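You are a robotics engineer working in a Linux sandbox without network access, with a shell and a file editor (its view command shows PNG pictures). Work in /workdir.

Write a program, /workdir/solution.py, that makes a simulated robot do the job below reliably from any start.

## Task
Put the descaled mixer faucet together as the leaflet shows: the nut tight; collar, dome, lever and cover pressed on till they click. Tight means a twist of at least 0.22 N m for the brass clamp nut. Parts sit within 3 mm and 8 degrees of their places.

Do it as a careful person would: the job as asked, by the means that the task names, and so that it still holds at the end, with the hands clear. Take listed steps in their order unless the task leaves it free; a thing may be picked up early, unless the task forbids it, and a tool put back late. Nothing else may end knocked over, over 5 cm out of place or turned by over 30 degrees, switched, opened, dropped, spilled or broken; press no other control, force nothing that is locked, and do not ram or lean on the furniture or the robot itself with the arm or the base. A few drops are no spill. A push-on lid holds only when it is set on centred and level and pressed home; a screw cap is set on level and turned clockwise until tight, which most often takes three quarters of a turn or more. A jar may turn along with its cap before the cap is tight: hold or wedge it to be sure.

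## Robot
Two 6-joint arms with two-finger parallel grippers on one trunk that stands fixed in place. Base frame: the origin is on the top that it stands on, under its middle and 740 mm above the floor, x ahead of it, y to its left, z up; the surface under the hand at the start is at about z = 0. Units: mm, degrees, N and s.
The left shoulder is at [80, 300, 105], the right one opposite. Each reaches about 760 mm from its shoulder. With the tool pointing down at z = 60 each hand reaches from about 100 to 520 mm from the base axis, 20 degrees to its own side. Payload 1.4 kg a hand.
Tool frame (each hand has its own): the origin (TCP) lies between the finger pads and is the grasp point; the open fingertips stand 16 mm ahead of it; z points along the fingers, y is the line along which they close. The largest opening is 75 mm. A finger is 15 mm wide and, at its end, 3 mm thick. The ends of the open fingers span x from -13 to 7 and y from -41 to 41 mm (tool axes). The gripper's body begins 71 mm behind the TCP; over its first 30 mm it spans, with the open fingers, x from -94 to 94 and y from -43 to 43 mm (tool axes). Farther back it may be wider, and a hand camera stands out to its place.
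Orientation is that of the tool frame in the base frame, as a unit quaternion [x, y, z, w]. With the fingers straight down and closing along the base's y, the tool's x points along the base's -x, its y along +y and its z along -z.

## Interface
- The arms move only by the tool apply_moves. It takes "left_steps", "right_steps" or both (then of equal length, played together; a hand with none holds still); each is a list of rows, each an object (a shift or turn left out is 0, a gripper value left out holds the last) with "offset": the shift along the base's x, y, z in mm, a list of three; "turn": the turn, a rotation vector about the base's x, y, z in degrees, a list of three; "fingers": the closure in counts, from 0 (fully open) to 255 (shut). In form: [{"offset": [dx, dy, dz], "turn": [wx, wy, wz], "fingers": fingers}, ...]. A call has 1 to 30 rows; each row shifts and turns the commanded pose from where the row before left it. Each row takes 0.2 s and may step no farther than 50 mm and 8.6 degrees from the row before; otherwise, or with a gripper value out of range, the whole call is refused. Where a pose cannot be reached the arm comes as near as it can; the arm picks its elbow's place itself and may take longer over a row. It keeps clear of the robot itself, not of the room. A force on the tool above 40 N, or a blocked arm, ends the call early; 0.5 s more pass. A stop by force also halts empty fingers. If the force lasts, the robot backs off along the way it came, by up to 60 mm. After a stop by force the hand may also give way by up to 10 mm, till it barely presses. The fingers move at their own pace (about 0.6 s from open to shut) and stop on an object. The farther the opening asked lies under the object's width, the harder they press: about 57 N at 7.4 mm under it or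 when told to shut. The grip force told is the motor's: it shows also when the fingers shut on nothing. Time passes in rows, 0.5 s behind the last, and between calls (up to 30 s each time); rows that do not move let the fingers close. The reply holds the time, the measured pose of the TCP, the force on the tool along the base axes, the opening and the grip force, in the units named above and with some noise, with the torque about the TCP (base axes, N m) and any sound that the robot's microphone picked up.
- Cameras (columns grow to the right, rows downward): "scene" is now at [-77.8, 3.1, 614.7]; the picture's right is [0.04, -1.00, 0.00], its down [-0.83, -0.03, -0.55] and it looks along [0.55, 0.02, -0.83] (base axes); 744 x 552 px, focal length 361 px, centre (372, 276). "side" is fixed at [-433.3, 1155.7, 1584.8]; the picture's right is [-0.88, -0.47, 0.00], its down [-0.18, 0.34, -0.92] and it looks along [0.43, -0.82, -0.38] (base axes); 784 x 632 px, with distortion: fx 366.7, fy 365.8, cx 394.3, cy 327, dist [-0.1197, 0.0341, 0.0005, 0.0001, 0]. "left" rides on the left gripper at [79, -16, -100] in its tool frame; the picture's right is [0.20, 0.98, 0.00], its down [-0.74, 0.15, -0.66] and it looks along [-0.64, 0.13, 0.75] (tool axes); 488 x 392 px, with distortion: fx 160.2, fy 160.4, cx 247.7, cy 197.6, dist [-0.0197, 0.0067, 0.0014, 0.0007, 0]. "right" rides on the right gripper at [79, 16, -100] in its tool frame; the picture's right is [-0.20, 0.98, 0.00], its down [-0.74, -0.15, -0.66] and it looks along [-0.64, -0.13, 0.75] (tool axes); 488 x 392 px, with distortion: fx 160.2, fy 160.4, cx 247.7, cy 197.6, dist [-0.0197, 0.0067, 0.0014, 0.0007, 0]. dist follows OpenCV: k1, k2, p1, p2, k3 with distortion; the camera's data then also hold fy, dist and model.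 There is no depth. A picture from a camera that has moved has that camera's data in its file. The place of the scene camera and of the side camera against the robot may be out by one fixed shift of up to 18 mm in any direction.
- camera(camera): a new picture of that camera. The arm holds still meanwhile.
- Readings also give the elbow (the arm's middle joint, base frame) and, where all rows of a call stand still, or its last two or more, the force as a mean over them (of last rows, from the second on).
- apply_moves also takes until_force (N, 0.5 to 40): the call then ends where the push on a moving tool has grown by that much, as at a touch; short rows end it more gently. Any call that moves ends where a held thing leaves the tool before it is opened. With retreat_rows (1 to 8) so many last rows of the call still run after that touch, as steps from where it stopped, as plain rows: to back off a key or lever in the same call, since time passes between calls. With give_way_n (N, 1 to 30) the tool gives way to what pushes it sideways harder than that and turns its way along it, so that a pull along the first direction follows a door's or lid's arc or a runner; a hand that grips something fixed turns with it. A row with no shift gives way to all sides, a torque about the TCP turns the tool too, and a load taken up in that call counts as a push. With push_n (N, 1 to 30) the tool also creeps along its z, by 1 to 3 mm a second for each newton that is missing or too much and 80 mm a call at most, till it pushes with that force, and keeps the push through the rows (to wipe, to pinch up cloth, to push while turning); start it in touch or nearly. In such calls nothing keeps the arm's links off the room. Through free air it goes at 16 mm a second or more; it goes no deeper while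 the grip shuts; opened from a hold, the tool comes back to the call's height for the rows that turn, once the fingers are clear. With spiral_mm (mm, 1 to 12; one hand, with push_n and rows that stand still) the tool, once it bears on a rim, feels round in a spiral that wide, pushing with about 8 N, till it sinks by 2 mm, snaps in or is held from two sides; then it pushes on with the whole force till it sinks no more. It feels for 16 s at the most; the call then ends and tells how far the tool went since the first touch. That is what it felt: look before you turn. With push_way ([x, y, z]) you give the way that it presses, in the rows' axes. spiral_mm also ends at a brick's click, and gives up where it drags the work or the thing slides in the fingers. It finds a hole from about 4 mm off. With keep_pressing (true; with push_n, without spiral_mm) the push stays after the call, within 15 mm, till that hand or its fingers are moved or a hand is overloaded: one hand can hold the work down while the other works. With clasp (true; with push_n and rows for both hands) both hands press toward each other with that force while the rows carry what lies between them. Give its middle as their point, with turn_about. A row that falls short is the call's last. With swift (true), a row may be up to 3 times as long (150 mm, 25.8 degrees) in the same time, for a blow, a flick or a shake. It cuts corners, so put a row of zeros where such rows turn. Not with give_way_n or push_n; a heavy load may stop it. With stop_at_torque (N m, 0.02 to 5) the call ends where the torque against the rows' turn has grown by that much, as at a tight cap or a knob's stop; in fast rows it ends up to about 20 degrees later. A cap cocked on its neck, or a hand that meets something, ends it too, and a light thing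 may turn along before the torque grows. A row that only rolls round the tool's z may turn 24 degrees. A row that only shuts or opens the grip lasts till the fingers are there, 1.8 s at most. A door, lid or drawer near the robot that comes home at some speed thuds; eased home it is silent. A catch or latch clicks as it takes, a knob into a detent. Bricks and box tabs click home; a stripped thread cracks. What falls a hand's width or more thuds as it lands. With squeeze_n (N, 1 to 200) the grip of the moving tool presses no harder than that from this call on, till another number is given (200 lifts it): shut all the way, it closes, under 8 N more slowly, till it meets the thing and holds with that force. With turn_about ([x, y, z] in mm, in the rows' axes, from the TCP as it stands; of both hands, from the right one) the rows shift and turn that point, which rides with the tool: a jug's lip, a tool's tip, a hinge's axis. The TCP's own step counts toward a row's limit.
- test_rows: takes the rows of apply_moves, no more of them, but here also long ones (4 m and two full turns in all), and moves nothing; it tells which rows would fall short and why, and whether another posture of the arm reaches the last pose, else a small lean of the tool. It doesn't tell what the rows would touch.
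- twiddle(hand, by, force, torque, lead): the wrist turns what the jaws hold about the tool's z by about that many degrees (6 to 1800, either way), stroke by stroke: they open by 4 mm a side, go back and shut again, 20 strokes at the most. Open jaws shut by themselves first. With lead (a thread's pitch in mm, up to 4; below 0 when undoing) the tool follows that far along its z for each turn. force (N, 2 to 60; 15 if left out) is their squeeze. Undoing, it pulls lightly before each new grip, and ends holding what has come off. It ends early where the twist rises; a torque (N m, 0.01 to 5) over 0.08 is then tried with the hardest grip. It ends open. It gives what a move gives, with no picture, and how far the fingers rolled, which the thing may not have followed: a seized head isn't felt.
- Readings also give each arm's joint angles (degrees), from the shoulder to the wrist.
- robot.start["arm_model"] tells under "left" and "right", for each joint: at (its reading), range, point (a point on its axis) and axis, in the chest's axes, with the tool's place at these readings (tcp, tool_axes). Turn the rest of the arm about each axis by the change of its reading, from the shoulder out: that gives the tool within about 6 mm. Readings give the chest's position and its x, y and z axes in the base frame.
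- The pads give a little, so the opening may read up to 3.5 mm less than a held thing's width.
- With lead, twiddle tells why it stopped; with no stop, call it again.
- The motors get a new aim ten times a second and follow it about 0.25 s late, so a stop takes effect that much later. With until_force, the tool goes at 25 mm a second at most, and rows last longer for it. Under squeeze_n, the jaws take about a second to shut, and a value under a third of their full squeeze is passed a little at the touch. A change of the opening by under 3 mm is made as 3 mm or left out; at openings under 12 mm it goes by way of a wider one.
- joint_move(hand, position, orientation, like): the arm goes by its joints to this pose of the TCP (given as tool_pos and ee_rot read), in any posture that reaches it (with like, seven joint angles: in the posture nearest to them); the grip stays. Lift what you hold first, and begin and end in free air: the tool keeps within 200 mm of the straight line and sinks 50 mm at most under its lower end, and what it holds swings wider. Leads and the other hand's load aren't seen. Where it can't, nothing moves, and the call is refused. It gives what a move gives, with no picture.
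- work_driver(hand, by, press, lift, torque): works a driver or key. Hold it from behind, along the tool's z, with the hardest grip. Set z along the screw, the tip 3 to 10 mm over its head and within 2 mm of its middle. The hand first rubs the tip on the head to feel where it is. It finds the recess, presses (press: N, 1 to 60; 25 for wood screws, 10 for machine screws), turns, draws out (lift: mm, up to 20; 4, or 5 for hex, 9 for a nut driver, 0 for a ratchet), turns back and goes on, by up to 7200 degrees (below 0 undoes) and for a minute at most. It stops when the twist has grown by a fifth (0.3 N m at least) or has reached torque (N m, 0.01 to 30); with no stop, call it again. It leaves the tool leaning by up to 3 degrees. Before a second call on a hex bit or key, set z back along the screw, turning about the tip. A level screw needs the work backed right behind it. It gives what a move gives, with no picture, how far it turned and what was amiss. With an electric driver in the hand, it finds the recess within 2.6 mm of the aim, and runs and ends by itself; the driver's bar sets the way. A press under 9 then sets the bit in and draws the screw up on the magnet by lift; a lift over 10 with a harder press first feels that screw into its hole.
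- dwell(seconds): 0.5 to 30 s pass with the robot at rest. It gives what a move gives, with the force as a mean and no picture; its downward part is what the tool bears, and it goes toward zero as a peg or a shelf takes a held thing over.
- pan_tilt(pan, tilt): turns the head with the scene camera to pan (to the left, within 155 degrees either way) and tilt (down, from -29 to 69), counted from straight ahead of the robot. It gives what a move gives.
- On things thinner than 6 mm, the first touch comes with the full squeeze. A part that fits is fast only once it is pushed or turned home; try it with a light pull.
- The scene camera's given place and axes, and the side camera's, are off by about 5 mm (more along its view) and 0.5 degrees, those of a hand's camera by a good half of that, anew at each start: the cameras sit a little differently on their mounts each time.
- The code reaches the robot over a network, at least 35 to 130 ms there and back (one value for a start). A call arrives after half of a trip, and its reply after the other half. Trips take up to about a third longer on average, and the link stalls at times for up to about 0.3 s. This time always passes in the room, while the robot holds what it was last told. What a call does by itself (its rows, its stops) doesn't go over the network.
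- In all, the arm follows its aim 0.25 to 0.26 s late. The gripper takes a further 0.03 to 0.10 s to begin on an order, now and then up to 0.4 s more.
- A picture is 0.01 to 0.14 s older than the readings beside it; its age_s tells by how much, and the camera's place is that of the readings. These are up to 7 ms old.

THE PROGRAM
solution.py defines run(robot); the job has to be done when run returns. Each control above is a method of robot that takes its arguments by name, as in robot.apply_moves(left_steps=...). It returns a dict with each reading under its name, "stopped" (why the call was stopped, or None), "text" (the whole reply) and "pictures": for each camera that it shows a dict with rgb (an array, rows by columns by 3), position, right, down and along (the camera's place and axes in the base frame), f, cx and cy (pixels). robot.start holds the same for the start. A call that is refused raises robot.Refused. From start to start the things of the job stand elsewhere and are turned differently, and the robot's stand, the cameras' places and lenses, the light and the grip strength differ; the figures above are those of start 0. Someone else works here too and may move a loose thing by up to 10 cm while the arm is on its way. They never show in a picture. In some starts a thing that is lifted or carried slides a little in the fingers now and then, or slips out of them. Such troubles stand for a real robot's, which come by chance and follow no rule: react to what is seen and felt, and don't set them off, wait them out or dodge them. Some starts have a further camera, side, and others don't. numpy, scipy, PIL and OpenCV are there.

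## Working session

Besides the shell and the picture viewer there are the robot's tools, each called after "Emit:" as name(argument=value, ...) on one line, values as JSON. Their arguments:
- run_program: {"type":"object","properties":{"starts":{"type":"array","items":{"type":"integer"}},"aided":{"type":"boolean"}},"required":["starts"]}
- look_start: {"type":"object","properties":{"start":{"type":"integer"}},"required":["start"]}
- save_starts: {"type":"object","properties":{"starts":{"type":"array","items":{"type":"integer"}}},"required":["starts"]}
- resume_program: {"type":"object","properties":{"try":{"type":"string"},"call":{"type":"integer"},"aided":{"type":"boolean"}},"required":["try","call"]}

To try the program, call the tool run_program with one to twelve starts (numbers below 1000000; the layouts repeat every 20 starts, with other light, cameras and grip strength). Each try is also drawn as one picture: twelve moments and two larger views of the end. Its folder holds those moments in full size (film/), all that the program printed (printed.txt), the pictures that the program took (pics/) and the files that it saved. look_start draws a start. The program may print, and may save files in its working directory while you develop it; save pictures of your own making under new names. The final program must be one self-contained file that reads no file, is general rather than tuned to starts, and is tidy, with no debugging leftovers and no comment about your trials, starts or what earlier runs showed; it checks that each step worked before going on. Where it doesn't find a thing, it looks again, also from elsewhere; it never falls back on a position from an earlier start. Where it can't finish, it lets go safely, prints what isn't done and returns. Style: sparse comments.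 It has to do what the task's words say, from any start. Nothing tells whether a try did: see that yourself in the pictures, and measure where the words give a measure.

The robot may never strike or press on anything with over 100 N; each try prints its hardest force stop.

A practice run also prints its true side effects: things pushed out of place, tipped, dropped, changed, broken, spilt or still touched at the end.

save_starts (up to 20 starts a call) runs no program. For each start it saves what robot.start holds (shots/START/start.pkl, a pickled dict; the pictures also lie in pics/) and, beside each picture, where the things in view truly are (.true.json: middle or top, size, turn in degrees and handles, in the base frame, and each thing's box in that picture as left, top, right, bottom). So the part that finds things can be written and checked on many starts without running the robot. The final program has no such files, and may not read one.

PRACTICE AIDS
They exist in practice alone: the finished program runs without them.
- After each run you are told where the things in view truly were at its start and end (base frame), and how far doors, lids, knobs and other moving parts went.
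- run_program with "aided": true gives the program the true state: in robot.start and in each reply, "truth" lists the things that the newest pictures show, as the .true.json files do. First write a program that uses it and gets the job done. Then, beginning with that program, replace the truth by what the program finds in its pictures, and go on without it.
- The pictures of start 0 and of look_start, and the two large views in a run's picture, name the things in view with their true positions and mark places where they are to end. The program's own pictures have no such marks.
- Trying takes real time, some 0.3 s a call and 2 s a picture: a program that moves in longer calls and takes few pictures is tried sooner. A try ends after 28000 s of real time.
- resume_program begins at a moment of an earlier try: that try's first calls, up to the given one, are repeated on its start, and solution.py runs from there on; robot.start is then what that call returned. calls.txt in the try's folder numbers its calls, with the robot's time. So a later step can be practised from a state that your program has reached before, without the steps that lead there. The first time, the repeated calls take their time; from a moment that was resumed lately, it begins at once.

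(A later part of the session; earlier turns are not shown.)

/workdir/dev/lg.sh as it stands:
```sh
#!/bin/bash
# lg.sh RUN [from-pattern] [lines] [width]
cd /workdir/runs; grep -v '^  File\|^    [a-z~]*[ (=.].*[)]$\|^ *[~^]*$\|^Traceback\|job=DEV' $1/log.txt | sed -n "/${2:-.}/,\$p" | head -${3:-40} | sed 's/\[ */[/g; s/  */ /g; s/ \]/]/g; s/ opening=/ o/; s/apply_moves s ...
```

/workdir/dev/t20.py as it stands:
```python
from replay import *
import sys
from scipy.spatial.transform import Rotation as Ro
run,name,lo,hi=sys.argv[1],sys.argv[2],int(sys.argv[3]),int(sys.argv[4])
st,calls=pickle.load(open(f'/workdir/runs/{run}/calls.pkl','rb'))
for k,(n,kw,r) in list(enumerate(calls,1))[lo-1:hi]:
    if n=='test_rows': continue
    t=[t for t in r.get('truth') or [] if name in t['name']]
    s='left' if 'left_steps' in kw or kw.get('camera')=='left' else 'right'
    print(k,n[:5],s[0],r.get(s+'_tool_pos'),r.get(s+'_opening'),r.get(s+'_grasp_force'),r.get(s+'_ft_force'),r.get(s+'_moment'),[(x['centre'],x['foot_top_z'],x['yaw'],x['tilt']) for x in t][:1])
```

Emit:
run_program(starts=[212,213,214,215,216,217,218,219,220,221,222,223], aided=true)

```text
start 212: the program ran to its end; ended at 1291 s after 835 calls; force stops 2, the hardest at 51 N; side effects: mixer dome is still touched; mixer dome does not stay where it was left; picture: runs/028_start212/film.png
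truly, at the start (base frame, mm): faucet body middle [354.0, -3.0, 80.0], turned -81.0 degrees; white glide ring middle [414.0, -192.0, 15.0], turned -89.0 degrees; black seal ring middle [417.0, -332.0, 15.0], turned -89.0 degrees; swivel spout middle [320.0, 345.0, 39.0], turned -90.0 degrees; black seal ring middle [329.0, -194.0, 15.0], turned -89.0 degrees; white glide ring middle [332.0, -334.0, 15.0], turned -89.0 degrees; blue mixer cartridge middle [239.0, -272.0, 41.0], turned 1.0 degrees; chrome collar middle [242.0, -195.0, 10.0], turned -89.0 degrees; brass clamp nut middle [245.0, -345.0, 18.0], turned -89.0 degrees; chrome dome middle [401.0, 210.0, 21.0], turned -90.0 degrees; mixer lever middle [258.0, 255.0, 20.0], turned -90.0 degrees; grey screw cover middle [228.0, 192.0, 10.0], turned -90.0 degrees; yellow tray middle [331.0, -264.0, 6.0], turned -89.0 degrees; orange tray middle [313.0, 280.0, 17.0], turned -90.0 degrees; faucet leaflet middle [562.0, 312.0, 133.0], turned -90.0 degrees; address label middle [290.0, 550.0, -225.0], turned -90.0 degrees
truly, at the end (base frame, mm): faucet body middle [368.0, 221.0, 116.0], turned -73.0 degrees; white glide ring middle [360.0, 247.0, 162.0], turned -54.0 degrees; black seal ring middle [361.0, 244.0, 158.0], turned -27.0 degrees; swivel spout middle [312.0, 280.0, 120.0], turned -136.0 degrees; black seal ring middle [368.0, 222.0, 119.0], turned -49.0 degrees; white glide ring middle [368.0, 220.0, 115.0], turned -26.0 degrees; blue mixer cartridge middle [354.0, 261.0, 189.0], turned -74.0 degrees; chrome collar middle [359.0, 251.0, 170.0], turned -55.0 degrees; brass clamp nut middle [356.0, 261.0, 188.0], turned -13.0 degrees; chrome dome middle [363.0, 298.0, 236.0], turned -78.0 degrees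; mixer lever middle [244.0, 332.0, 20.0], turned -73.0 degrees; grey screw cover middle [234.0, 265.0, 10.0], turned -73.0 degrees; yellow tray middle [331.0, -264.0, 6.0], turned -89.0 degrees; faucet leaflet middle [566.0, 315.0, 133.0], turned -89.0 degrees; orange tray middle [290.0, 374.0, 17.0], turned -73.0 degrees
Stopped: the left hand met something. Not done: dome, lever, cover.

start 213: the program ran to its end; ended at 1930 s after 1282 calls; force stops 0; side effects: none; picture: runs/028_start213/film.png
truly, at the start (base frame, mm): faucet body middle [377.0, 14.0, 80.0], turned -111.0 degrees; white glide ring middle [447.0, -208.0, 15.0], turned -89.0 degrees; black seal ring middle [449.0, -348.0, 15.0], turned -89.0 degrees; swivel spout middle [370.0, 345.0, 39.0], turned -90.0 degrees; black seal ring middle [362.0, -210.0, 15.0], turned -89.0 degrees; white glide ring middle [364.0, -350.0, 15.0], turned -89.0 degrees; blue mixer cartridge middle [271.0, -287.0, 41.0], turned 1.0 degrees; chrome collar middle [275.0, -211.0, 10.0], turned -89.0 degrees; brass clamp nut middle [276.0, -361.0, 18.0], turned -89.0 degrees; chrome dome middle [451.0, 210.0, 21.0], turned -90.0 degrees; mixer lever middle [308.0, 255.0, 20.0], turned -90.0 degrees; grey screw cover middle [278.0, 192.0, 10.0], turned -90.0 degrees; orange tray middle [363.0, 280.0, 17.0], turned -90.0 degrees; yellow tray middle [363.0, -280.0, 6.0], turned -89.0 degrees; faucet leaflet middle [610.0, 306.0, 133.0], turned -90.0 degrees; address label middle [340.0, 550.0, -225.0], turned -90.0 degrees
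truly, at the end (base frame, mm): faucet body middle [378.0, 14.0, 80.0], turned -111.0 degrees; white glide ring middle [378.0, 14.0, 133.0], turned -58.0 degrees; black seal ring middle [378.0, 14.0, 128.0], turned -39.0 degrees; swivel spout middle [364.0, 83.0, 119.0], turned -169.0 degrees; black seal ring middle [378.0, 14.0, 82.0], turned -60.0 degrees; white glide ring middle [377.0, 13.0, 77.0], turned -34.0 degrees; blue mixer cartridge middle [376.0, 15.0, 163.0], turned -111.0 degrees; chrome collar middle [378.0, 14.0, 142.0], turned -47.0 degrees; brass clamp nut middle [378.0, 14.0, 163.0], turned -41.0 degrees; chrome dome middle [378.0, 14.0, 165.0], turned -120.0 degrees; mixer lever middle [347.0, 26.0, 199.0], turned -112.0 degrees; grey screw cover middle [378.0, 14.0, 215.0], turned -143.0 degrees; orange tray middle [364.0, 273.0, 17.0], turned -89.0 degrees; yellow tray middle [364.0, -280.0, 6.0], turned -89.0 degrees; faucet leaflet middle [610.0, 306.0, 133.0], turned -90.0 degrees
The faucet is put together.

start 214: the program ran to its end; ended at 1401 s after 897 calls; force stops 0; side effects: mixer button is still touched; picture: runs/028_start214/film.png
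truly, at the start (base frame, mm): faucet body middle [348.0, -3.0, 80.0], turned -107.0 degrees; white glide ring middle [456.0, -221.0, 15.0], turned -98.0 degrees; black seal ring middle [437.0, -360.0, 15.0], turned -98.0 degrees; swivel spout middle [374.0, 343.0, 39.0], turned -90.0 degrees; black seal ring middle [372.0, -209.0, 15.0], turned -98.0 degrees; white glide ring middle [352.0, -348.0, 15.0], turned -98.0 degrees; blue mixer cartridge middle [270.0, -272.0, 41.0], turned -8.0 degrees; chrome collar middle [286.0, -197.0, 10.0], turned -98.0 degrees; brass clamp nut middle [264.0, -346.0, 18.0], turned -98.0 degrees; chrome dome middle [454.0, 208.0, 21.0], turned -90.0 degrees; mixer lever middle [311.0, 253.0, 20.0], turned -90.0 degrees; grey screw cover middle [281.0, 190.0, 10.0], turned -90.0 degrees; orange tray middle [366.0, 278.0, 17.0], turned -90.0 degrees; yellow tray middle [362.0, -279.0, 6.0], turned -98.0 degrees; faucet leaflet middle [618.0, 277.0, 133.0], turned -91.0 degrees; address label middle [340.0, 550.0, -225.0], turned -90.0 degrees
truly, at the end (base frame, mm): faucet body middle [348.0, -4.0, 80.0], turned -107.0 degrees; white glide ring middle [348.0, -3.0, 77.0], turned -70.0 degrees; black seal ring middle [348.0, -4.0, 128.0], turned -46.0 degrees; swivel spout middle [333.0, 66.0, 119.0], turned -168.0 degrees; black seal ring middle [348.0, -4.0, 82.0], turned -67.0 degrees; white glide ring middle [348.0, -3.0, 133.0], turned -48.0 degrees; blue mixer cartridge middle [347.0, -3.0, 163.0], turned -108.0 degrees; chrome collar middle [348.0, -4.0, 142.0], turned -97.0 degrees; brass clamp nut middle [348.0, -4.0, 163.0], turned -43.0 degrees; chrome dome middle [348.0, -4.0, 165.0], turned -140.0 degrees; mixer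 lever middle [316.0, 6.0, 199.0], turned -107.0 degrees; grey screw cover middle [303.0, 315.0, 200.0], turned -57.0 degrees; orange tray middle [367.0, 278.0, 17.0], turned -90.0 degrees; yellow tray middle [363.0, -279.0, 6.0], turned -98.0 degrees; faucet leaflet middle [618.0, 277.0, 133.0], turned -91.0 degrees
Stopped: the left hand finds no free way. Not done: cover.

start 215: the program ran to its end; ended at 1349 s after 900 calls; force stops 0; side effects: none; picture: runs/028_start215/film.png
truly, at the start (base frame, mm): faucet body middle [368.0, -43.0, 80.0], turned -71.0 degrees; white glide ring middle [456.0, -279.0, 15.0], turned -99.0 degrees; black seal ring middle [434.0, -418.0, 15.0], turned -99.0 degrees; swivel spout middle [368.0, 291.0, 39.0], turned -89.0 degrees; black seal ring middle [372.0, -266.0, 15.0], turned -99.0 degrees; white glide ring middle [350.0, -404.0, 15.0], turned -99.0 degrees; blue mixer cartridge middle [269.0, -327.0, 41.0], turned -9.0 degrees; chrome collar middle [286.0, -252.0, 10.0], turned -99.0 degrees; brass clamp nut middle [261.0, -400.0, 18.0], turned -99.0 degrees; chrome dome middle [452.0, 158.0, 21.0], turned -89.0 degrees; mixer lever middle [308.0, 199.0, 20.0], turned -89.0 degrees; grey screw cover middle [280.0, 135.0, 10.0], turned -89.0 degrees; yellow tray middle [361.0, -335.0, 6.0], turned -99.0 degrees; orange tray middle [362.0, 226.0, 17.0], turned -89.0 degrees; faucet leaflet middle [630.0, 247.0, 133.0], turned -91.0 degrees; label feeder middle [366.0, 500.0, -262.0], turned -90.0 degrees
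truly, at the end (base frame, mm): faucet body middle [368.0, -43.0, 80.0], turned -71.0 degrees; white glide ring middle [368.0, -43.0, 133.0], turned -63.0 degrees; black seal ring middle [368.0, -43.0, 128.0], turned -41.0 degrees; swivel spout middle [311.0, -1.0, 119.0], turned -126.0 degrees; black seal ring middle [369.0, -43.0, 82.0], turned -66.0 degrees; white glide ring middle [369.0, -43.0, 77.0], turned -41.0 degrees; blue mixer cartridge middle [367.0, -44.0, 163.0], turned -71.0 degrees; chrome collar middle [368.0, -43.0, 142.0], turned -71.0 degrees; chrome dome middle [368.0, -43.0, 165.0], turned -115.0 degrees; mixer lever middle [338.0, -55.0, 199.0], turned -70.0 degrees; grey screw cover middle [369.0, -43.0, 215.0], turned -100.0 degrees; yellow tray middle [361.0, -335.0, 6.0], turned -99.0 degrees; orange tray middle [363.0, 226.0, 17.0], turned -88.0 degrees; faucet leaflet middle [630.0, 247.0, 133.0], turned -91.0 degrees
The faucet is put together.

start 216: the program ran to its end; ended at 648 s after 425 calls; force stops 0; side effects: none; picture: runs/028_start216/film.png
truly, at the start (base frame, mm): faucet body middle [356.0, 11.0, 80.0], turned -81.0 degrees; white glide ring middle [443.0, -178.0, 15.0], turned -80.0 degrees; black seal ring middle [467.0, -316.0, 15.0], turned -80.0 degrees; swivel spout middle [370.0, 345.0, 39.0], turned -90.0 degrees; black seal ring middle [359.0, -193.0, 15.0], turned -80.0 degrees; white glide ring middle [383.0, -331.0, 15.0], turned -80.0 degrees; blue mixer cartridge middle [282.0, -283.0, 41.0], turned 10.0 degrees; chrome collar middle [274.0, -207.0, 10.0], turned -80.0 degrees; brass clamp nut middle [298.0, -355.0, 18.0], turned -80.0 degrees; chrome dome middle [451.0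, 210.0, 21.0], turned -90.0 degrees; mixer lever middle [308.0, 255.0, 20.0], turned -90.0 degrees; grey screw cover middle [278.0, 192.0, 10.0], turned -90.0 degrees; orange tray middle [363.0, 280.0, 17.0], turned -90.0 degrees; yellow tray middle [371.0, -262.0, 6.0], turned -80.0 degrees; faucet leaflet middle [622.0, 287.0, 133.0], turned -93.0 degrees; address label middle [340.0, 550.0, -225.0], turned -90.0 degrees
truly, at the end (base frame, mm): faucet body middle [357.0, 11.0, 80.0], turned -81.0 degrees; white glide ring middle [357.0, 11.0, 78.0], turned -52.0 degrees; black seal ring middle [463.0, -327.0, 14.0], turned -70.0 degrees; swivel spout middle [310.0, 65.0, 154.0], turned -139.0 degrees; black seal ring middle [356.0, 10.0, 83.0], turned -56.0 degrees; white glide ring middle [384.0, -330.0, 15.0], turned -80.0 degrees; blue mixer cartridge middle [283.0, -283.0, 41.0], turned 10.0 degrees; chrome collar middle [274.0, -207.0, 10.0], turned -80.0 degrees; brass clamp nut middle [299.0, -355.0, 18.0], turned -80.0 degrees; chrome dome middle [451.0, 210.0, 21.0], turned -90.0 degrees; mixer lever middle [308.0, 255.0, 20.0], turned -90.0 degrees; grey screw cover middle [278.0, 192.0, 10.0], turned -90.0 degrees; orange tray middle [363.0, 280.0, 17.0], turned -90.0 degrees; yellow tray middle [372.0, -261.0, 6.0], turned -80.0 degrees; faucet leaflet middle [622.0, 287.0, 133.0], turned -93.0 degrees
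Stopped: the faucet is out of sight. Not done: black seal ring, white glide ring, collar, cartridge, nut, dome, lever, cover.

start 217: the program ran to its end; ended at 1744 s after 1165 calls; force stops 2, the hardest at 42 N; side effects: none; picture: runs/028_start217/film.png
truly, at the start (base frame, mm): faucet body middle [361.0, -31.0, 80.0], turned -84.0 degrees; white glide ring middle [451.0, -262.0, 15.0], turned -89.0 degrees; black seal ring middle [454.0, -402.0, 15.0], turned -89.0 degrees; swivel spout middle [370.0, 295.0, 39.0], turned -90.0 degrees; black seal ring middle [367.0, -264.0, 15.0], turned -89.0 degrees; white glide ring middle [369.0, -404.0, 15.0], turned -89.0 degrees; blue mixer cartridge middle [276.0, -342.0, 41.0], turned 1.0 degrees; chrome collar middle [280.0, -265.0, 10.0], turned -89.0 degrees; brass clamp nut middle [281.0, -415.0, 18.0], turned -89.0 degrees; chrome dome middle [451.0, 160.0, 21.0], turned -90.0 degrees; mixer lever middle [308.0, 205.0, 20.0], turned -90.0 degrees; yellow tray middle [368.0, -334.0, 6.0], turned -89.0 degrees; orange tray middle [363.0, 230.0, 17.0], turned -90.0 degrees; faucet leaflet middle [625.0, 219.0, 133.0], turned -91.0 degrees; label feeder middle [366.0, 500.0, -262.0], turned -90.0 degrees
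truly, at the end (base frame, mm): faucet body middle [390.0, -62.0, 80.0], turned -89.0 degrees; white glide ring middle [390.0, -62.0, 78.0], turned -57.0 degrees; black seal ring middle [389.0, -62.0, 128.0], turned -32.0 degrees; swivel spout middle [342.0, -9.0, 119.0], turned -138.0 degrees; black seal ring middle [390.0, -62.0, 83.0], turned -57.0 degrees; white glide ring middle [389.0, -62.0, 133.0], turned -30.0 degrees; blue mixer cartridge middle [388.0, -62.0, 163.0], turned -90.0 degrees; chrome collar middle [390.0, -62.0, 141.0], turned -58.0 degrees; brass clamp nut middle [390.0, -62.0, 163.0], turned -41.0 degrees; chrome dome middle [390.0, -62.0, 165.0], turned -123.0 degrees; mixer lever middle [356.0, -63.0, 199.0], turned -89.0 degrees; grey screw cover middle [273.0, 113.0, 10.0], turned -55.0 degrees; yellow tray middle [368.0, -334.0, 6.0], turned -89.0 degrees; orange tray middle [379.0, 229.0, 17.0], turned -85.0 degrees; faucet leaflet middle [625.0, 219.0, 133.0], turned -91.0 degrees
Stopped: the grip missed the cover. Not done: cover.

start 218: the program ran to its end; ended at 2129 s after 1485 calls; force stops 0; side effects: mixer button is still touched; picture: runs/028_start218/film.png
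truly, at the start (base frame, mm): faucet body middle [378.0, 5.0, 80.0], turned -103.0 degrees; white glide ring middle [454.0, -207.0, 15.0], turned -92.0 degrees; black seal ring middle [450.0, -347.0, 15.0], turned -92.0 degrees; swivel spout middle [370.0, 345.0, 39.0], turned -90.0 degrees; black seal ring middle [369.0, -205.0, 15.0], turned -92.0 degrees; white glide ring middle [365.0, -345.0, 15.0], turned -92.0 degrees; blue mixer cartridge middle [275.0, -278.0, 41.0], turned -2.0 degrees; chrome collar middle [282.0, -202.0, 10.0], turned -92.0 degrees; brass clamp nut middle [277.0, -352.0, 18.0], turned -92.0 degrees; chrome dome middle [451.0, 210.0, 21.0], turned -90.0 degrees; mixer lever middle [308.0, 255.0, 20.0], turned -90.0 degrees; grey screw cover middle [278.0, 192.0, 10.0], turned -90.0 degrees; orange tray middle [363.0, 280.0, 17.0], turned -90.0 degrees; yellow tray middle [367.0, -275.0, 6.0], turned -92.0 degrees; faucet leaflet middle [629.0, 288.0, 133.0], turned -91.0 degrees; address label middle [340.0, 550.0, -225.0], turned -90.0 degrees
truly, at the end (base frame, mm): faucet body middle [378.0, 5.0, 80.0], turned -103.0 degrees; white glide ring middle [378.0, 4.0, 77.0], turned -72.0 degrees; black seal ring middle [378.0, 5.0, 128.0], turned -47.0 degrees; swivel spout middle [360.0, 74.0, 119.0], turned -165.0 degrees; black seal ring middle [378.0, 4.0, 82.0], turned -73.0 degrees; white glide ring middle [378.0, 5.0, 133.0], turned -47.0 degrees; blue mixer cartridge middle [377.0, 5.0, 163.0], turned -104.0 degrees; chrome collar middle [378.0, 5.0, 142.0], turned -69.0 degrees; brass clamp nut middle [378.0, 5.0, 163.0], turned -49.0 degrees; chrome dome middle [378.0, 5.0, 165.0], turned -121.0 degrees; mixer lever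 middle [346.0, 13.0, 199.0], turned -104.0 degrees; grey screw cover middle [299.0, 312.0, 206.0], turned -49.0 degrees; orange tray middle [364.0, 277.0, 17.0], turned -90.0 degrees; yellow tray middle [368.0, -275.0, 6.0], turned -92.0 degrees; faucet leaflet middle [629.0, 288.0, 133.0], turned -91.0 degrees
Stopped: the left hand finds no free way. Not done: cover.

start 219: the program ran to its end; ended at 2295 s after 1591 calls; force stops 0; side effects: none; picture: runs/028_start219/film.png
truly, at the start (base frame, mm): faucet body middle [320.0, -138.0, 80.0], turned -85.0 degrees; white glide ring middle [416.0, -349.0, 15.0], turned -92.0 degrees; black seal ring middle [411.0, -489.0, 15.0], turned -92.0 degrees; swivel spout middle [320.0, 195.0, 39.0], turned -90.0 degrees; black seal ring middle [331.0, -346.0, 15.0], turned -92.0 degrees; white glide ring middle [327.0, -486.0, 15.0], turned -92.0 degrees; blue mixer cartridge middle [237.0, -419.0, 41.0], turned -2.0 degrees; chrome collar middle [244.0, -343.0, 10.0], turned -92.0 degrees; brass clamp nut middle [238.0, -493.0, 18.0], turned -92.0 degrees; chrome dome middle [401.0, 60.0, 21.0], turned -90.0 degrees; mixer lever middle [258.0, 105.0, 20.0], turned -90.0 degrees; yellow tray middle [329.0, -416.0, 6.0], turned -92.0 degrees; orange tray middle [313.0, 130.0, 17.0], turned -90.0 degrees; faucet leaflet middle [573.0, 129.0, 133.0], turned -93.0 degrees; label feeder middle [316.0, 400.0, -262.0], turned -90.0 degrees
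truly, at the end (base frame, mm): faucet body middle [320.0, -138.0, 80.0], turned -85.0 degrees; white glide ring middle [320.0, -138.0, 133.0], turned -44.0 degrees; black seal ring middle [320.0, -138.0, 128.0], turned -14.0 degrees; swivel spout middle [267.0, -90.0, 119.0], turned -132.0 degrees; black seal ring middle [320.0, -138.0, 82.0], turned -38.0 degrees; white glide ring middle [320.0, -138.0, 77.0], turned -17.0 degrees; blue mixer cartridge middle [319.0, -138.0, 163.0], turned -86.0 degrees; chrome collar middle [320.0, -138.0, 142.0], turned -27.0 degrees; brass clamp nut middle [320.0, -138.0, 163.0], turned -25.0 degrees; chrome dome middle [320.0, -138.0, 165.0], turned -104.0 degrees; mixer lever middle [287.0, -141.0, 199.0], turned -85.0 degrees; grey screw cover middle [230.0, 17.0, 10.0], turned -91.0 degrees; yellow tray middle [329.0, -417.0, 6.0], turned -92.0 degrees; orange tray middle [305.0, 117.0, 17.0], turned -90.0 degrees; faucet leaflet middle [573.0, 129.0, 133.0], turned -93.0 degrees
Stopped: the left hand finds no free way. Not done: cover.

start 220: the program ran to its end; ended at 1307 s after 895 calls; force stops 0; side effects: none; picture: runs/028_start220/film.png
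truly, at the start (base frame, mm): faucet body middle [335.0, 11.0, 80.0], turned -115.0 degrees; white glide ring middle [446.0, -201.0, 15.0], turned -92.0 degrees; black seal ring middle [440.0, -341.0, 15.0], turned -92.0 degrees; swivel spout middle [370.0, 345.0, 39.0], turned -90.0 degrees; black seal ring middle [361.0, -197.0, 15.0], turned -92.0 degrees; white glide ring middle [355.0, -337.0, 15.0], turned -92.0 degrees; blue mixer cartridge middle [266.0, -269.0, 41.0], turned -2.0 degrees; chrome collar middle [274.0, -193.0, 10.0], turned -92.0 degrees; brass clamp nut middle [267.0, -343.0, 18.0], turned -92.0 degrees; chrome dome middle [451.0, 210.0, 21.0], turned -90.0 degrees; mixer lever middle [308.0, 255.0, 20.0], turned -90.0 degrees; grey screw cover middle [278.0, 192.0, 10.0], turned -90.0 degrees; orange tray middle [363.0, 280.0, 17.0], turned -90.0 degrees; yellow tray middle [358.0, -267.0, 6.0], turned -92.0 degrees; faucet leaflet middle [623.0, 303.0, 133.0], turned -92.0 degrees
truly, at the end (base frame, mm): faucet body middle [335.0, 11.0, 80.0], turned -115.0 degrees; white glide ring middle [335.0, 11.0, 133.0], turned -60.0 degrees; black seal ring middle [335.0, 11.0, 128.0], turned -42.0 degrees; swivel spout middle [326.0, 81.0, 119.0], turned -173.0 degrees; black seal ring middle [335.0, 10.0, 82.0], turned -57.0 degrees; white glide ring middle [335.0, 11.0, 77.0], turned -36.0 degrees; blue mixer cartridge middle [334.0, 11.0, 163.0], turned -116.0 degrees; chrome collar middle [335.0, 11.0, 142.0], turned -71.0 degrees; brass clamp nut middle [335.0, 11.0, 163.0], turned -33.0 degrees; chrome dome middle [335.0, 11.0, 165.0], turned -123.0 degrees; mixer lever middle [306.0, 25.0, 199.0], turned -116.0 degrees; grey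 screw cover middle [291.0, 181.0, 10.0], turned -87.0 degrees; orange tray middle [363.0, 272.0, 17.0], turned -89.0 degrees; yellow tray middle [359.0, -267.0, 6.0], turned -92.0 degrees; faucet leaflet middle [623.0, 303.0, 133.0], turned -92.0 degrees
Stopped: the left hand finds no free way. Not done: cover.

start 221: the program ran to its end; ended at 590 s after 479 calls; force stops 0; side effects: none; picture: runs/028_start221/film.png
truly, at the start (base frame, mm): faucet body middle [387.0, -27.0, 80.0], turned -80.0 degrees; white glide ring middle [438.0, -251.0, 15.0], turned -84.0 degrees; black seal ring middle [453.0, -390.0, 15.0], turned -84.0 degrees; swivel spout middle [370.0, 295.0, 39.0], turned -90.0 degrees; black seal ring middle [353.0, -261.0, 15.0], turned -84.0 degrees; white glide ring middle [369.0, -400.0, 15.0], turned -84.0 degrees; blue mixer cartridge middle [270.0, -347.0, 41.0], turned 6.0 degrees; chrome collar middle [267.0, -270.0, 10.0], turned -84.0 degrees; brass clamp nut middle [282.0, -419.0, 18.0], turned -84.0 degrees; chrome dome middle [451.0, 160.0, 21.0], turned -90.0 degrees; mixer lever middle [308.0, 205.0, 20.0], turned -90.0 degrees; yellow tray middle [361.0, -330.0, 6.0], turned -84.0 degrees; orange tray middle [363.0, 230.0, 17.0], turned -90.0 degrees; faucet leaflet middle [620.0, 235.0, 133.0], turned -89.0 degrees; label feeder middle [366.0, 500.0, -262.0], turned -90.0 degrees
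truly, at the end (base frame, mm): faucet body middle [387.0, -27.0, 80.0], turned -80.0 degrees; white glide ring middle [386.0, -27.0, 78.0], turned -52.0 degrees; black seal ring middle [454.0, -390.0, 15.0], turned -84.0 degrees; swivel spout middle [370.0, 295.0, 39.0], turned -90.0 degrees; black seal ring middle [387.0, -26.0, 156.0], turned -45.0 degrees; white glide ring middle [369.0, -400.0, 15.0], turned -84.0 degrees; blue mixer cartridge middle [271.0, -346.0, 41.0], turned 6.0 degrees; chrome collar middle [267.0, -270.0, 10.0], turned -84.0 degrees; brass clamp nut middle [283.0, -419.0, 18.0], turned -84.0 degrees; chrome dome middle [451.0, 160.0, 21.0], turned -90.0 degrees; mixer lever middle [308.0, 205.0, 20.0], turned -90.0 degrees; grey screw cover middle [278.0, 142.0, 10.0], turned -90.0 degrees; yellow tray middle [361.0, -330.0, 6.0], turned -84.0 degrees; orange tray middle [363.0, 230.0, 17.0], turned -90.0 degrees; faucet leaflet middle [620.0, 235.0, 133.0], turned -89.0 degrees
Stopped: the black seal ring is nowhere to be seen. Not done: black seal ring, spout, black seal ring, white glide ring, collar, cartridge, nut, dome, lever, cover.

start 222: the program ran to its end; ended at 1658 s after 1176 calls; force stops 0; side effects: none; picture: runs/028_start222/film.png
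truly, at the start (base frame, mm): faucet body middle [400.0, -20.0, 80.0], turned -78.0 degrees; white glide ring middle [478.0, -253.0, 15.0], turned -96.0 degrees; black seal ring middle [464.0, -392.0, 15.0], turned -96.0 degrees; swivel spout middle [370.0, 295.0, 39.0], turned -90.0 degrees; black seal ring middle [393.0, -244.0, 15.0], turned -96.0 degrees; white glide ring middle [379.0, -384.0, 15.0], turned -96.0 degrees; blue mixer cartridge middle [294.0, -311.0, 41.0], turned -6.0 degrees; chrome collar middle [307.0, -236.0, 10.0], turned -96.0 degrees; brass clamp nut middle [291.0, -385.0, 18.0], turned -96.0 degrees; chrome dome middle [451.0, 160.0, 21.0], turned -90.0 degrees; mixer lever middle [308.0, 205.0, 20.0], turned -90.0 degrees; grey screw cover middle [278.0, 142.0, 10.0], turned -90.0 degrees; yellow tray middle [386.0, -314.0, 6.0], turned -96.0 degrees; orange tray middle [363.0, 230.0, 17.0], turned -90.0 degrees; faucet leaflet middle [630.0, 236.0, 133.0], turned -89.0 degrees; label feeder middle [366.0, 500.0, -262.0], turned -90.0 degrees
truly, at the end (base frame, mm): faucet body middle [348.0, -46.0, 80.0], turned -76.0 degrees; white glide ring middle [348.0, -46.0, 133.0], turned -63.0 degrees; black seal ring middle [348.0, -46.0, 128.0], turned -41.0 degrees; swivel spout middle [294.0, 1.0, 119.0], turned -131.0 degrees; black seal ring middle [348.0, -46.0, 82.0], turned -71.0 degrees; white glide ring middle [348.0, -46.0, 77.0], turned -41.0 degrees; blue mixer cartridge middle [346.0, -46.0, 163.0], turned -76.0 degrees; chrome collar middle [348.0, -46.0, 142.0], turned -69.0 degrees; brass clamp nut middle [348.0, -46.0, 163.0], turned -48.0 degrees; chrome dome middle [348.0, -46.0, 165.0], turned -120.0 degrees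; mixer lever middle [315.0, -54.0, 199.0], turned -76.0 degrees; grey screw cover middle [296.0, 92.0, 10.0], turned -68.0 degrees; orange tray middle [376.0, 202.0, 17.0], turned -86.0 degrees; yellow tray middle [387.0, -314.0, 6.0], turned -96.0 degrees; faucet leaflet middle [630.0, 236.0, 133.0], turned -89.0 degrees
Stopped: the grip missed the cover. Not done: cover.

start 223: the program ran to its end; ended at 882 s after 691 calls; force stops 0; side effects: none; picture: runs/028_start223/film.png
truly, at the start (base frame, mm): faucet body middle [302.0, -145.0, 80.0], turned -95.0 degrees; white glide ring middle [400.0, -333.0, 15.0], turned -79.0 degrees; black seal ring middle [428.0, -470.0, 15.0], turned -79.0 degrees; swivel spout middle [320.0, 195.0, 39.0], turned -90.0 degrees; black seal ring middle [317.0, -350.0, 15.0], turned -79.0 degrees; white glide ring middle [344.0, -487.0, 15.0], turned -79.0 degrees; blue mixer cartridge middle [242.0, -443.0, 41.0], turned 11.0 degrees; chrome collar middle [231.0, -367.0, 10.0], turned -79.0 degrees; brass clamp nut middle [260.0, -515.0, 18.0], turned -79.0 degrees; chrome dome middle [401.0, 60.0, 21.0], turned -90.0 degrees; mixer lever middle [258.0, 105.0, 20.0], turned -90.0 degrees; grey screw cover middle [228.0, 42.0, 10.0], turned -90.0 degrees; yellow tray middle [330.0, -419.0, 6.0], turned -79.0 degrees; orange tray middle [313.0, 130.0, 17.0], turned -90.0 degrees; faucet leaflet middle [565.0, 114.0, 133.0], turned -90.0 degrees
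truly, at the end (base frame, mm): faucet body middle [302.0, -145.0, 80.0], turned -95.0 degrees; white glide ring middle [302.0, -145.0, 77.0], turned -42.0 degrees; black seal ring middle [302.0, -145.0, 128.0], turned -24.0 degrees; swivel spout middle [266.0, -84.0, 119.0], turned -150.0 degrees; black seal ring middle [302.0, -145.0, 82.0], turned -30.0 degrees; white glide ring middle [303.0, -145.0, 133.0], turned -15.0 degrees; blue mixer cartridge middle [333.0, -439.0, 21.0], turned 153.0 degrees; chrome collar middle [302.0, -145.0, 142.0], turned -6.0 degrees; brass clamp nut middle [260.0, -515.0, 18.0], turned -79.0 degrees; chrome dome middle [401.0, 60.0, 21.0], turned -90.0 degrees; mixer lever middle [258.0, 105.0, 20.0], turned -90.0 degrees; grey screw cover middle [228.0, 42.0, 10.0], turned -90.0 degrees; yellow tray middle [331.0, -420.0, 6.0], turned -79.0 degrees; orange tray middle [313.0, 130.0, 17.0], turned -90.0 degrees; faucet leaflet middle [565.0, 114.0, 133.0], turned -90.0 degrees
Stopped: the cartridge is nowhere to be seen. Not done: cartridge, nut, dome, lever, cover.
```

```bash
cd /workdir; for s in 214 217; do echo == $s; dev/lg.sh 028_start$s "CHECKPOINT 9 " 32 190; done
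```

```text
== 214
CHECKPOINT 9 call 650 cpu 119
[651] plan cove at [269.5 197.1 4.] t0.0 y-180.0 arm=left heading=-46.2 lean=34.0 post=-46.6 room=28.3
[657] approach cove at [270.6 196.4 4.] t0.0 y-180.0 T[281 190 4] t0 y-180 | oran.65 #101 met=0.93
[660] approach cove at [270.5 196.4 3.9] t0.0 y-180.0 T[281 190 4] t0 y-180 | oran.62 #102 met=0.73
[666] gripped cove at [270.5 196.4 3.9] t0.0 y-180.0 o20.4
[668] lifted cove at [266.4 198.9 64.6] t0.7 y-179.6 p[0 0 -1][0 0 0] T[277 194 64] t1 y-180 | #103 met=0.64 o20.4
CHECKPOINT 10a call 670 cpu 120
[672] align cove on [0.2 -0.5 226.] t0.3 y15.2 p[1 0 -1][0 0 0] T[1 -1 226] t0 y17 b.64 b.57 #104 met=0.93 o20.4
[677] align cove on [0.1 -0.3 223.1] t0.3 y15.6 p[1 0 -1][0 0 0] T[1 -1 222] t0 y17 b.62 b.57 #105 met=0.93 o20.4
[688] depth cove on [0.6 0.4 214.1] t0.6 y15.6 p[1 0 -1][0 0 0] T[1 0 214] t0 y17 b.59 #106 met=0.63 o20.4
[690] depth cove on [-0.1 0.6 213.2] t0.7 y15.6 p[1 0 -1][0 0 0] T[1 0 214] t0 y17 b.58 #107 met=0.65 o20.4
[692] depth cove on [-0.7 0.4 213.4] t1.8 y15.7 p[1 0 -1][0 0 0] T[0 0 213] t1 y17 b.62 #108 met=0.59 o20.4
[692] BLOCKED cove on [-0.7 0.4 213.4] t1.8 y15.7
[694] depth cove on [-1.7 1.1 228.3] t2.0 y15.6 p[1 0 -1][0 0 0] T[0 1 228] t1 y17 b.63 #109 met=0.69 o20.4
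[696] align cove on [-1.8 1. 228.5] t2.1 y15.6 p[1 0 -1][0 -1 0] T[0 1 228] t2 y17 b.55 b.60 #110 met=0.89 o20.4
[702] align cove on [-0.2 0. 224.4] t0.2 y15.6 p[1 0 -1][0 -1 0] T[1 0 224] t0 y17 b.63 b.59 #111 met=0.9 o20.4
[712] depth cove on [7.1 -4.5 219.2] t74.6 y45.2 p[17 0 -13][0 -75 0] T[0 1 213] t0 y17 b.63 #112 met=0.57 o20.4
[712] BLOCKED cove on [7.1 -4.5 219.2] t74.6 y45.2
[714] depth cove on [-7.8 4.1 233.1] t134.9 y93.5 p[9 0 3][-1 -135 -1] T[-1 1 227] t0 y17 b.63 #113 met=0.75 o20.4
[716] align cove on [-5.5 2.7 234.4] t136.1 y94.1 p[11 0 1][-2 -136 -1] T[-1 1 227] t0 y17 b.64 b.56 #114 met=0.65 o20.4
[716] SETBACK the cover slid in the grip
[725] plan cove at [271. 192.5 3.9] t0.0 y-101.6 arm=left heading=-27.0 lean=38.0 post=-46.5 room=34.9
[728] approach cove at [271.3 195.8 3.9] t0.0 y-101.6 T[282 190 4] t0 y-180 | oran.65 #115 met=0.9
[732] approach cove at [271.7 196.1 4.] t0.0 y-101.6 T[282 190 4] t0 y-180 | oran.66 #116 met=0.82
[738] gripped cove at [271.7 196.1 4.] t0.0 y-101.6 o20.7
[740] lifted cove at [270.5 198. 62.] t0.6 y-101.2 p[0 0 0][0 0 0] T[279 192 61] t1 y-179 | #117 met=0.68 o20.7
CHECKPOINT 10a call 742 cpu 134
[744] align cove on [-2.9 -2. 225.6] t0.3 y75.5 p[0 0 -1][0 0 0] T[-1 -2 225] t1 y-1 b.67 b.58 #118 met=0.91 o20.7
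[750] align cove on [1.3 1.1 223.4] t0.1 y74.7 p[1 0 -1][0 0 0] T[2 1 223] t1 y-2 b.63 b.55 #119 met=0.92 o20.7
[761] depth cove on [1.3 1.2 215.2] t0.9 y74.6 p[1 0 -1][0 0 0] T[3 1 215] t0 y-2 b.61 #120 met=0.65 o20.7
[763] depth cove on [-1.7 0.5 213.4] t1.4 y74.7 p[1 0 -1][0 0 0] T[1 1 214] t1 y-2 b.00 #121 met=0.63 o20.7
[765] depth cove on [-1.2 1.3 214.2] t2.0 y74.6 p[1 0 -1][0 0 0] T[1 1 214] t1 y-2 b.65 #122 met=0.66 o20.7
== 217
CHECKPOINT 9 call 850 cpu 194
[851] plan cove at [280.6 145.7 4.] t0.0 y-180.0 arm=left heading=-75.0 lean=34.0 post=-46.8 room=22.5
[857] approach cove at [279.9 145.8 3.9] t0.0 y-180.0 T[278 142 4] t0 y-180 | oran.67 #120 met=0.88
[863] approach cove at [279.7 145.7 3.9] t0.0 y180.0 T[278 142 4] t0 y-180 | oran.68 #121 met=0.79
 heard: pop
[869] gripped cove at [279.7 145.7 3.9] t0.0 y180.0 o0.0
[869] SETBACK the grip missed the cover
[876] find b.00 yell.54(9,5,0,1) oran.73(0,6,0,1) cove.91(4,4,0) #122 joints=[0.6 0.5 0.2 -0.1 3.2 -3.4]
[877] plan cove at [281.8 146.4 4.] t0.0 y180.0 arm=left heading=-74.7 lean=34.0 post=-46.8 room=22.5
[880] approach cove at [279.6 145.6 4.] t0.0 y180.0 T[278 142 4] t0 y-180 | oran.67 #123 met=0.88
[883] approach cove at [279.9 145.8 3.9] t0.0 y180.0 T[278 142 4] t0 y-180 | oran.75 #124 met=0.7
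[889] gripped cove at [279.9 145.8 3.9] t0.0 y180.0 o20.6
[891] lifted cove at [284.2 144. 70.7] t1.4 y-179.8 p[-1 0 0][0 0 0] T[281 141 70] t2 y-178 | #125 met=0.52 o20.6
CHECKPOINT 10a call 893 cpu 199
[895] SETBACK the faucet is out of sight
[904] plan cove at [280.6 145.7 3.9] t0.0 y179.6 arm=left heading=-75.0 lean=34.0 post=-46.8 room=22.4
[907] approach cove at [280.4 145.9 3.8] t0.0 y179.6 T[279 142 4] t0 y-178 | oran.68 #126 met=0.88
[910] approach cove at [280.7 146.1 3.8] t0.0 y179.6 T[279 142 4] t0 y-178 | oran.77 #127 met=0.71
[915] gripped cove at [280.7 146.1 3.8] t0.0 y179.6 o20.6
[917] lifted cove at [282.3 147. 64.3] t0.5 y179.8 p[0 0 0][0 0 0] T[280 144 64] t1 y-178 | #128 met=0.4 o20.6
CHECKPOINT 10a call 919 cpu 202
[921] align cove on [6.2 -6.5 233.] t0.7 y25.6 p[-1 0 0][0 0 0] T[4 -11 233] t1 y28 b.00 b.53 #129 met=0.86 o20.6
[929] align cove on [-4.9 -2. 222.] t0.2 y25.0 p[-1 0 1][0 0 0] T[-3 -4 222] t0 y28 b.58 b.54 #130 met=0.87 o20.6
[938] depth cove on [8.4 -9.4 214.] t4.5 y25.4 p[10 0 -11][0 -4 0] T[0 0 210] t1 y28 b.53 #131 met=0.6 o20.6
[938] BLOCKED cove on [8.4 -9.4 214.] t4.5 y25.4
[940] depth cove on [7.8 -8.3 232.3] t4.3 y25.3 p[7 0 -10][0 6 0] T[0 0 228] t1 y29 b.57 #132 met=0.59 o20.6
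[942] align cove on [-1. 2. 227.8] t1.2 y25.3 p[-1 0 1][0 0 0] T[0 0 228] t1 y29 b.59 b.54 #133 met=0.87 o20.6
[948] align cove on [-5.8 5.5 234.5] t1.5 y25.4 p[-1 0 1][0 1 0] T[-3 4 234] t2 y28 b.00 b.53 #134 met=0.89 o20.6
[959] depth cove on [7.8 -9.3 215.5] t16.1 y25.9 p[10 0 -9][0 -14 0] T[1 -1 213] t2 y29 b.56 #135 met=0.48 o20.6
[959] BLOCKED cove on [7.8 -9.3 215.5] t16.1 y25.9
[961] depth cove on [9. -10.2 230.9] t3.8 y25.0 p[7 0 -10][0 5 0] T[1 -2 227] t2 y29 b.57 #136 met=0.58 o20.6
[963] align cove on [-0. 0. 226.4] t0.1 y25.0 p[-1 0 1][0 1 0] T[1 -2 227] t2 y29 b.57 b.54 #137 met=0.91 o20.6
```

```bash
cd /workdir; for s in 212 213 214 215 216 217 218 219 220 221 222 223; do echo "== $s $(grep -c BLOCKED runs/028_start$s/log.txt) blocked, tamped $(grep -c tamped runs/028_start$s/log.txt)"; grep SETBACK runs/028_start$s/log.txt | sed 's/SETBACK the //' | tr '\n' ';' | cut -c1-500; echo; done
```

```text
== 212 9 blocked, tamped 0
[814] dome does not go on;[817] left hand met something;[819] left hand met something;[821] left hand met something;[823] left hand met something;[825] left hand met something;[827] left hand met something;

== 213 24 blocked, tamped 0
[810] cover does not go on;[941] cover slid in the grip;[964] grip missed the cover;[1139] cover does not go on;

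== 214 10 blocked, tamped 0
[556] dome is not where it was;[716] cover slid in the grip;[886] cover does not go on;[889] left hand finds no free way;[890] left hand finds no free way;[891] left hand finds no free way;[892] left hand finds no free way;[893] left hand finds no free way;

== 215 7 blocked, tamped 1

== 216 0 blocked, tamped 3
[253] faucet is out of sight;[282] faucet is out of sight;[308] faucet is out of sight;[335] faucet is out of sight;[359] faucet is out of sight;[386] faucet is out of sight;[410] faucet is out of sight;

== 217 8 blocked, tamped 7
[869] grip missed the cover;[895] faucet is out of sight;[1066] cover does not go on;[1090] grip missed the cover;[1112] left hand met something;[1129] grip missed the cover;[1155] grip missed the cover;

== 218 31 blocked, tamped 3
[972] cover does not go on;[1144] cover does not go on;[1317] cover does not go on;[1476] cover does not go on;[1479] left hand finds no free way;[1480] left hand finds no free way;[1481] left hand finds no free way;

== 219 36 blocked, tamped 1
[875] cover does not go on;[1050] cover does not go on;[1235] cover does not go on;[1408] cover does not go on;[1576] cover does not go on;[1579] left hand finds no free way;[1580] left hand finds no free way;

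== 220 1 blocked, tamped 3
[726] left hand finds no free way;[753] left hand finds no free way;[777] left hand finds no free way;[802] left hand finds no free way;[829] left hand finds no free way;[856] left hand finds no free way;[883] left hand finds no free way;

== 221 0 blocked, tamped 3
[169] black seal ring does not seat;[199] black seal ring is not where it was;[237] black seal ring is not where it was;[296] black seal ring is nowhere to be seen;[355] black seal ring is nowhere to be seen;[410] black seal ring is nowhere to be seen;[469] black seal ring is nowhere to be seen;

== 222 18 blocked, tamped 2
[759] cover slid in the grip;[927] cover does not go on;[942] cover is not where it was;[965] cover slid in the grip;[1133] cover does not go on;[1148] cover is not where it was;[1166] grip missed the cover;

== 223 0 blocked, tamped 0
[201] right hand lost what it held;[423] right hand lost what it held;[466] cartridge is nowhere to be seen;[509] cartridge is nowhere to be seen;[552] cartridge is nowhere to be seen;[595] cartridge is nowhere to be seen;[638] cartridge is nowhere to be seen;[681] cartridge is nowhere to be seen;
```

```bash
cd /workdir; dev/lg.sh 028_start223 "CHECKPOINT 2 " 16 200; echo ...;  dev/lg.sh 028_start223 "CHECKPOINT 5 " 14 200; python dev/t20.py 028_start223 cartridge 414 426 | cut -c1-200;  python dev/moved.py 028_start2{12..23}
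```

```text
CHECKPOINT 2 call 178 cpu 51
[179] plan BR at [438.2 -464.7 12.] t0.0 y180.0 arm=right heading=-23.5 lean=26.0 post=32.7 room=25.8
[185] approach BR at [437.7 -464.4 11.9] t0.0 y180.0 T[428 -471 12] t0 y-169 | yell.66 #33 met=0.88
[191] approach BR at [437.8 -464.1 11.9] t0.0 y180.0 T[428 -471 12] t0 y-169 | yell.60 #34 met=0.83
[197] gripped BR at [437.8 -464.1 11.9] t0.0 y180.0 o5.1
[199] lifted BR at [442.5 -463.3 75.3] t1.0 y-179.9 p[0 0 -1][0 1 0] T[432 -469 74] t2 y-166 | #35 met=0.89 o5.1
 apply_moves stopped: stopped in row 5 (right hand): the held thing left the tool
[201] SETBACK the right hand lost what it held
[208] find b.00 yell.68(9,5,0,2) BR.97(9,7,0) #36 joints=[1.4 0.4 -0.1 -2. 0.8 1.7]
[209] plan BR at [405.2 -416.2 4.] t0.0 y-177.9 arm=right heading=-18.6 lean=26.0 post=32.7 room=25.5
[212] approach BR at [404.6 -416.4 3.9] t0.0 y-177.9 T[396 -423 4] t180 y-170 | yell.54 #37 met=0.92
[217] approach BR at [404.5 -416.4 3.9] t0.0 y-177.9 T[396 -423 4] t180 y-170 | yell.57 #38 met=0.89
[223] gripped BR at [404.5 -416.4 3.9] t0.0 y-177.9 o5.1
[225] lifted BR at [403.3 -414.8 64.6] t0.2 y-177.6 p[1 0 0][0 0 0] T[393 -423 65] t180 y-165 | #39 met=0.91 o4.7
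CHECKPOINT 3a call 227 cpu 59
[229] align BR on [-4.6 0.9 170.3] t0.5 y57.1 p[2 0 0][0 0 0] T[-5 1 169] t179 y71 b.61 b.76 #40 met=0.83 o4.7
...
CHECKPOINT 5 call 336 cpu 91
[343] find b.00 yell.63(9,5,0,2) #58 joints=[1.5 0.4 0.1 -2.2 0.8 1.7]
[347] find b.00 yell.65(9,5,0,2) #59 joints=[1.5 0.4 0.1 -2.2 0.8 1.7]
[351] find b.63(5,4,0,1) yell.65(9,5,0,2) #60 joints=[1.5 0.4 0.1 -2.2 0.8 1.8]
[355] find b.00 yell.62(9,5,0,2) #61 joints=[1.5 0.5 0.1 -2.2 0.8 1.8]
[359] find b.00 yell.67(9,5,0,2) #62 joints=[1.5 0.5 0.1 -2.2 0.8 1.8]
[363] find b.00 yell.60(9,5,0,2) #63 joints=[1.5 0.5 0.1 -2.2 0.8 1.8]
[367] find b.00 yell.69(9,5,0,2) #64 joints=[1.5 0.4 0.1 -2.2 0.8 1.8]
[371] find b.64(5,4,0,1) yell.62(9,5,0,2) #65 joints=[1.5 0.4 0.2 -2.2 0.8 1.8]
[375] find b.00 yell.63(9,5,0,2) #66 joints=[1.5 0.5 0.1 -2.2 0.8 1.8]
[379] find b.69(5,4,0,1) yell.64(9,5,0,2) #67 joints=[1.5 0.4 0.2 -2.3 0.7 1.8]
[383] find b.00 yell.62(9,5,0,2) cart.55(11,4,0,1) #68 joints=[1.5 0.4 0.2 -2.2 0.7 1.8]
[391] approach cart at [252.1 -439.2 4.] t0.0 y-77.6 T[242 -443 4] t0 y-79 | yell.61 #69 met=0.59
[394] approach cart at [252.3 -439.3 4.] t0.0 y-77.4 T[242 -443 4] t0 y-79 | yell.60 #70 met=0.55
414 apply r [243.3, -438.3, 118.1] 52.6 0.0 [3.1, -1.9, 3.0] [0.03, 0.13, -0.05] [([246.0, -443.0, 41.0], [4.0, 77.0], -164.0, 0)]
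415 apply r [243.4, -436.4, 68.1] 52.6 0.1 [-2.2, -1.8, 3.2] [0.11, 0.07, 0.12] [([246.0, -443.0, 41.0], [4.0, 77.0], -164.0, 0)]
416 camer r None None None None None [([246.0, -443.0, 41.0], [4.0, 77.0], -164.0, 0)]
417 apply r [243.3, -436.3, 67.8] 52.6 0.1 [-2.0, -1.8, 2.7] [0.12, 0.09, 0.12] [([246.0, -443.0, 41.0], [4.0, 77.0], -164.0, 0)]
418 apply r [243.8, -436.2, 55.9] 52.6 0.1 [-1.7, -1.6, 3.4] [0.18, 0.05, 0.04] [([246.0, -443.0, 41.0], [4.0, 77.0], -164.0, 0)]
419 apply r [243.6, -436.3, 55.4] 23.8 28.8 [-1.0, -1.8, 4.2] [0.22, 0.12, 0.07] [([246.0, -443.0, 41.0], [4.0, 77.0], -164.0, 0)]
420 apply r [240.6, -433.6, 110.7] 23.8 28.1 [-2.9, 1.8, -4.4] [-0.06, -0.12, 0.15] [([243.0, -441.0, 95.0], [59.0, 132.0], -164.0, 1)]
421 camer r None None None None None [([243.0, -441.0, 95.0], [59.0, 132.0], -164.0, 1)]
423 apply r [243.6, -433.8, 217.9] 0.0 39.8 [-0.1, -0.1, -0.3] [-0.01, -0.02, 0.01] [([330.0, -438.0, 22.0], [4.0, 39.0], -28.0, 90)]
424 apply r [243.5, -433.9, 217.9] 52.3 0.1 [-1.3, -0.3, -0.7] [-0.02, 0.02, -0.04] [([333.0, -439.0, 21.0], [1.0, 41.0], 153.0, 90)]
425 apply r [242.7, -433.0, 235.7] 52.3 0.1 [-2.3, 1.2, -5.9] [-0.06, -0.08, -0.01] [([333.0, -439.0, 21.0], [1.0, 41.0], 153.0, 90)]
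426 apply r [242.6, -433.2, 235.9] 74.9 0.0 [-1.2, 1.6, -6.8] [-0.07, -0.14, 0.0] [([333.0, -439.0, 21.0], [1.0, 41.0], 153.0, 90)]
028_start212 body@817[ 33 151   0]y6t0 lever@817[-2 50  0]y15t0 cover@817[15 47  0]y15t0 tray@817[-11  67   0]y15t0 lever@835[-12  27   0]y2t0 cover@835[-9 26  0]y2t0
028_start213
028_start214 dome@555[-11  77   0]y-1t0 dome@556[-3 20  0]y0t0
028_start215
028_start216
028_start217 body@869[ 10 -11   0]y-4t0 body@1086[ 9 -9  0]y-1t0 cover@1092[-19  18   1]y3t0 tray@1129[13  2  0]y4t0
028_start218
028_start219 tray@1587[-5 -7  0]y0t0
028_start220
028_start221
028_start222 body@7[-52 -26   0]y2t0 tray@936[-2 -7  0]y1t0 tray@959[ 6 -5  0]y1t0 tray@1142[ -4 -11   0]y0t0 tray@1166[10  1  0]y1t0
028_start223
```

```bash
cd /workdir; dev/lg.sh 028_start212 "CHECKPOINT 7 " 75 170 | awk 'NR<22 || NR>60'
```

```text
CHECKPOINT 7 call 638 cpu 182
[639] plan dome at [394.1 217.4 4.] t0.1 y180.0 arm=left heading=-13.9 lean=30.0 post=-45.8 room=30.2
[645] approach dome at [393.7 215.2 4.] t0.1 y180.0 T[401 210 4] t0 y-180 | oran.78 #103 met=0.47
[649] approach dome at [393.5 215.3 4.1] t0.1 y180.0 T[401 210 4] t0 y-180 | oran.83 #104 met=0.46
[655] gripped dome at [393.5 215.3 4.1] t0.1 y180.0 o54.8
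[657] lifted dome at [394. 215.3 63.5] t1.1 y-179.9 p[0 0 -1][0 1 0] T[400 210 62] t0 y-180 | #105 met=0.7 o54.8
CHECKPOINT 8a call 659 cpu 184
[661] align dome on [10. 5.1 209.8] t0.9 y-36.2 p[0 0 -1][0 1 0] T[1 2 209] t1 y-41 b.62 b.65 #106 met=0.51 o54.8
[669] align dome on [-2.2 0.5 177.4] t0.1 y-36.0 p[0 0 -1][0 1 0] T[-11 -2 177] t1 y-41 b.00 b.65 #107 met=0.57 o54.8
[680] depth dome on [-1.3 1.9 176.6] t2.8 y-36.4 p[0 0 -1][0 1 0] T[-10 -1 176] t4 y-41 b.00 #108 met=0.67 o54.8
[680] BLOCKED dome on [-1.3 1.9 176.6] t2.8 y-36.4
[682] depth dome on [3.8 -3.7 177.] t0.2 y-36.4 p[0 0 -1][0 1 0] T[-6 -7 176] t1 y-41 b.00 #109 met=0.66 o54.8
[684] align dome on [3.9 -3.2 177.] t0.3 y-36.3 p[0 0 -1][0 1 0] T[-6 -6 176] t1 y-41 b.00 b.65 #110 met=0.58 o54.8
[693] align dome on [-0.3 1.5 176.7] t0.3 y-35.5 p[0 0 -1][0 1 0] T[-9 -2 177] t1 y-41 b.00 b.65 #111 met=0.58 o54.8
[704] depth dome on [-0.1 1.1 176.] t2.5 y-35.9 p[0 0 -1][0 1 0] T[-10 -3 176] t4 y-41 b.00 #112 met=0.65 o54.8
[704] BLOCKED dome on [-0.1 1.1 176.] t2.5 y-35.9
[706] depth dome on [5.4 -6. 176.8] t1.0 y-35.8 p[0 0 -1][0 1 0] T[-6 -9 177] t0 y-41 b.00 #113 met=0.63 o54.8
[708] align dome on [5.2 -5.8 177.] t1.0 y-35.7 p[0 0 -1][0 1 0] T[-6 -9 177] t0 y-41 b.00 b.62 #114 met=0.57 o54.8
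[718] align dome on [-1.1 0.7 177.3] t0.1 y-35.6 p[0 0 -1][0 1 0] T[-11 -2 177] t1 y-41 b.00 b.63 #115 met=0.55 o54.8
[729] depth dome on [-1.8 3. 174.7] t2.5 y-35.5 p[0 0 -1][0 1 0] T[-11 0 177] t0 y-41 b.00 #116 met=0.63 o54.8
[729] BLOCKED dome on [-1.8 3. 174.7] t2.5 y-35.5
```

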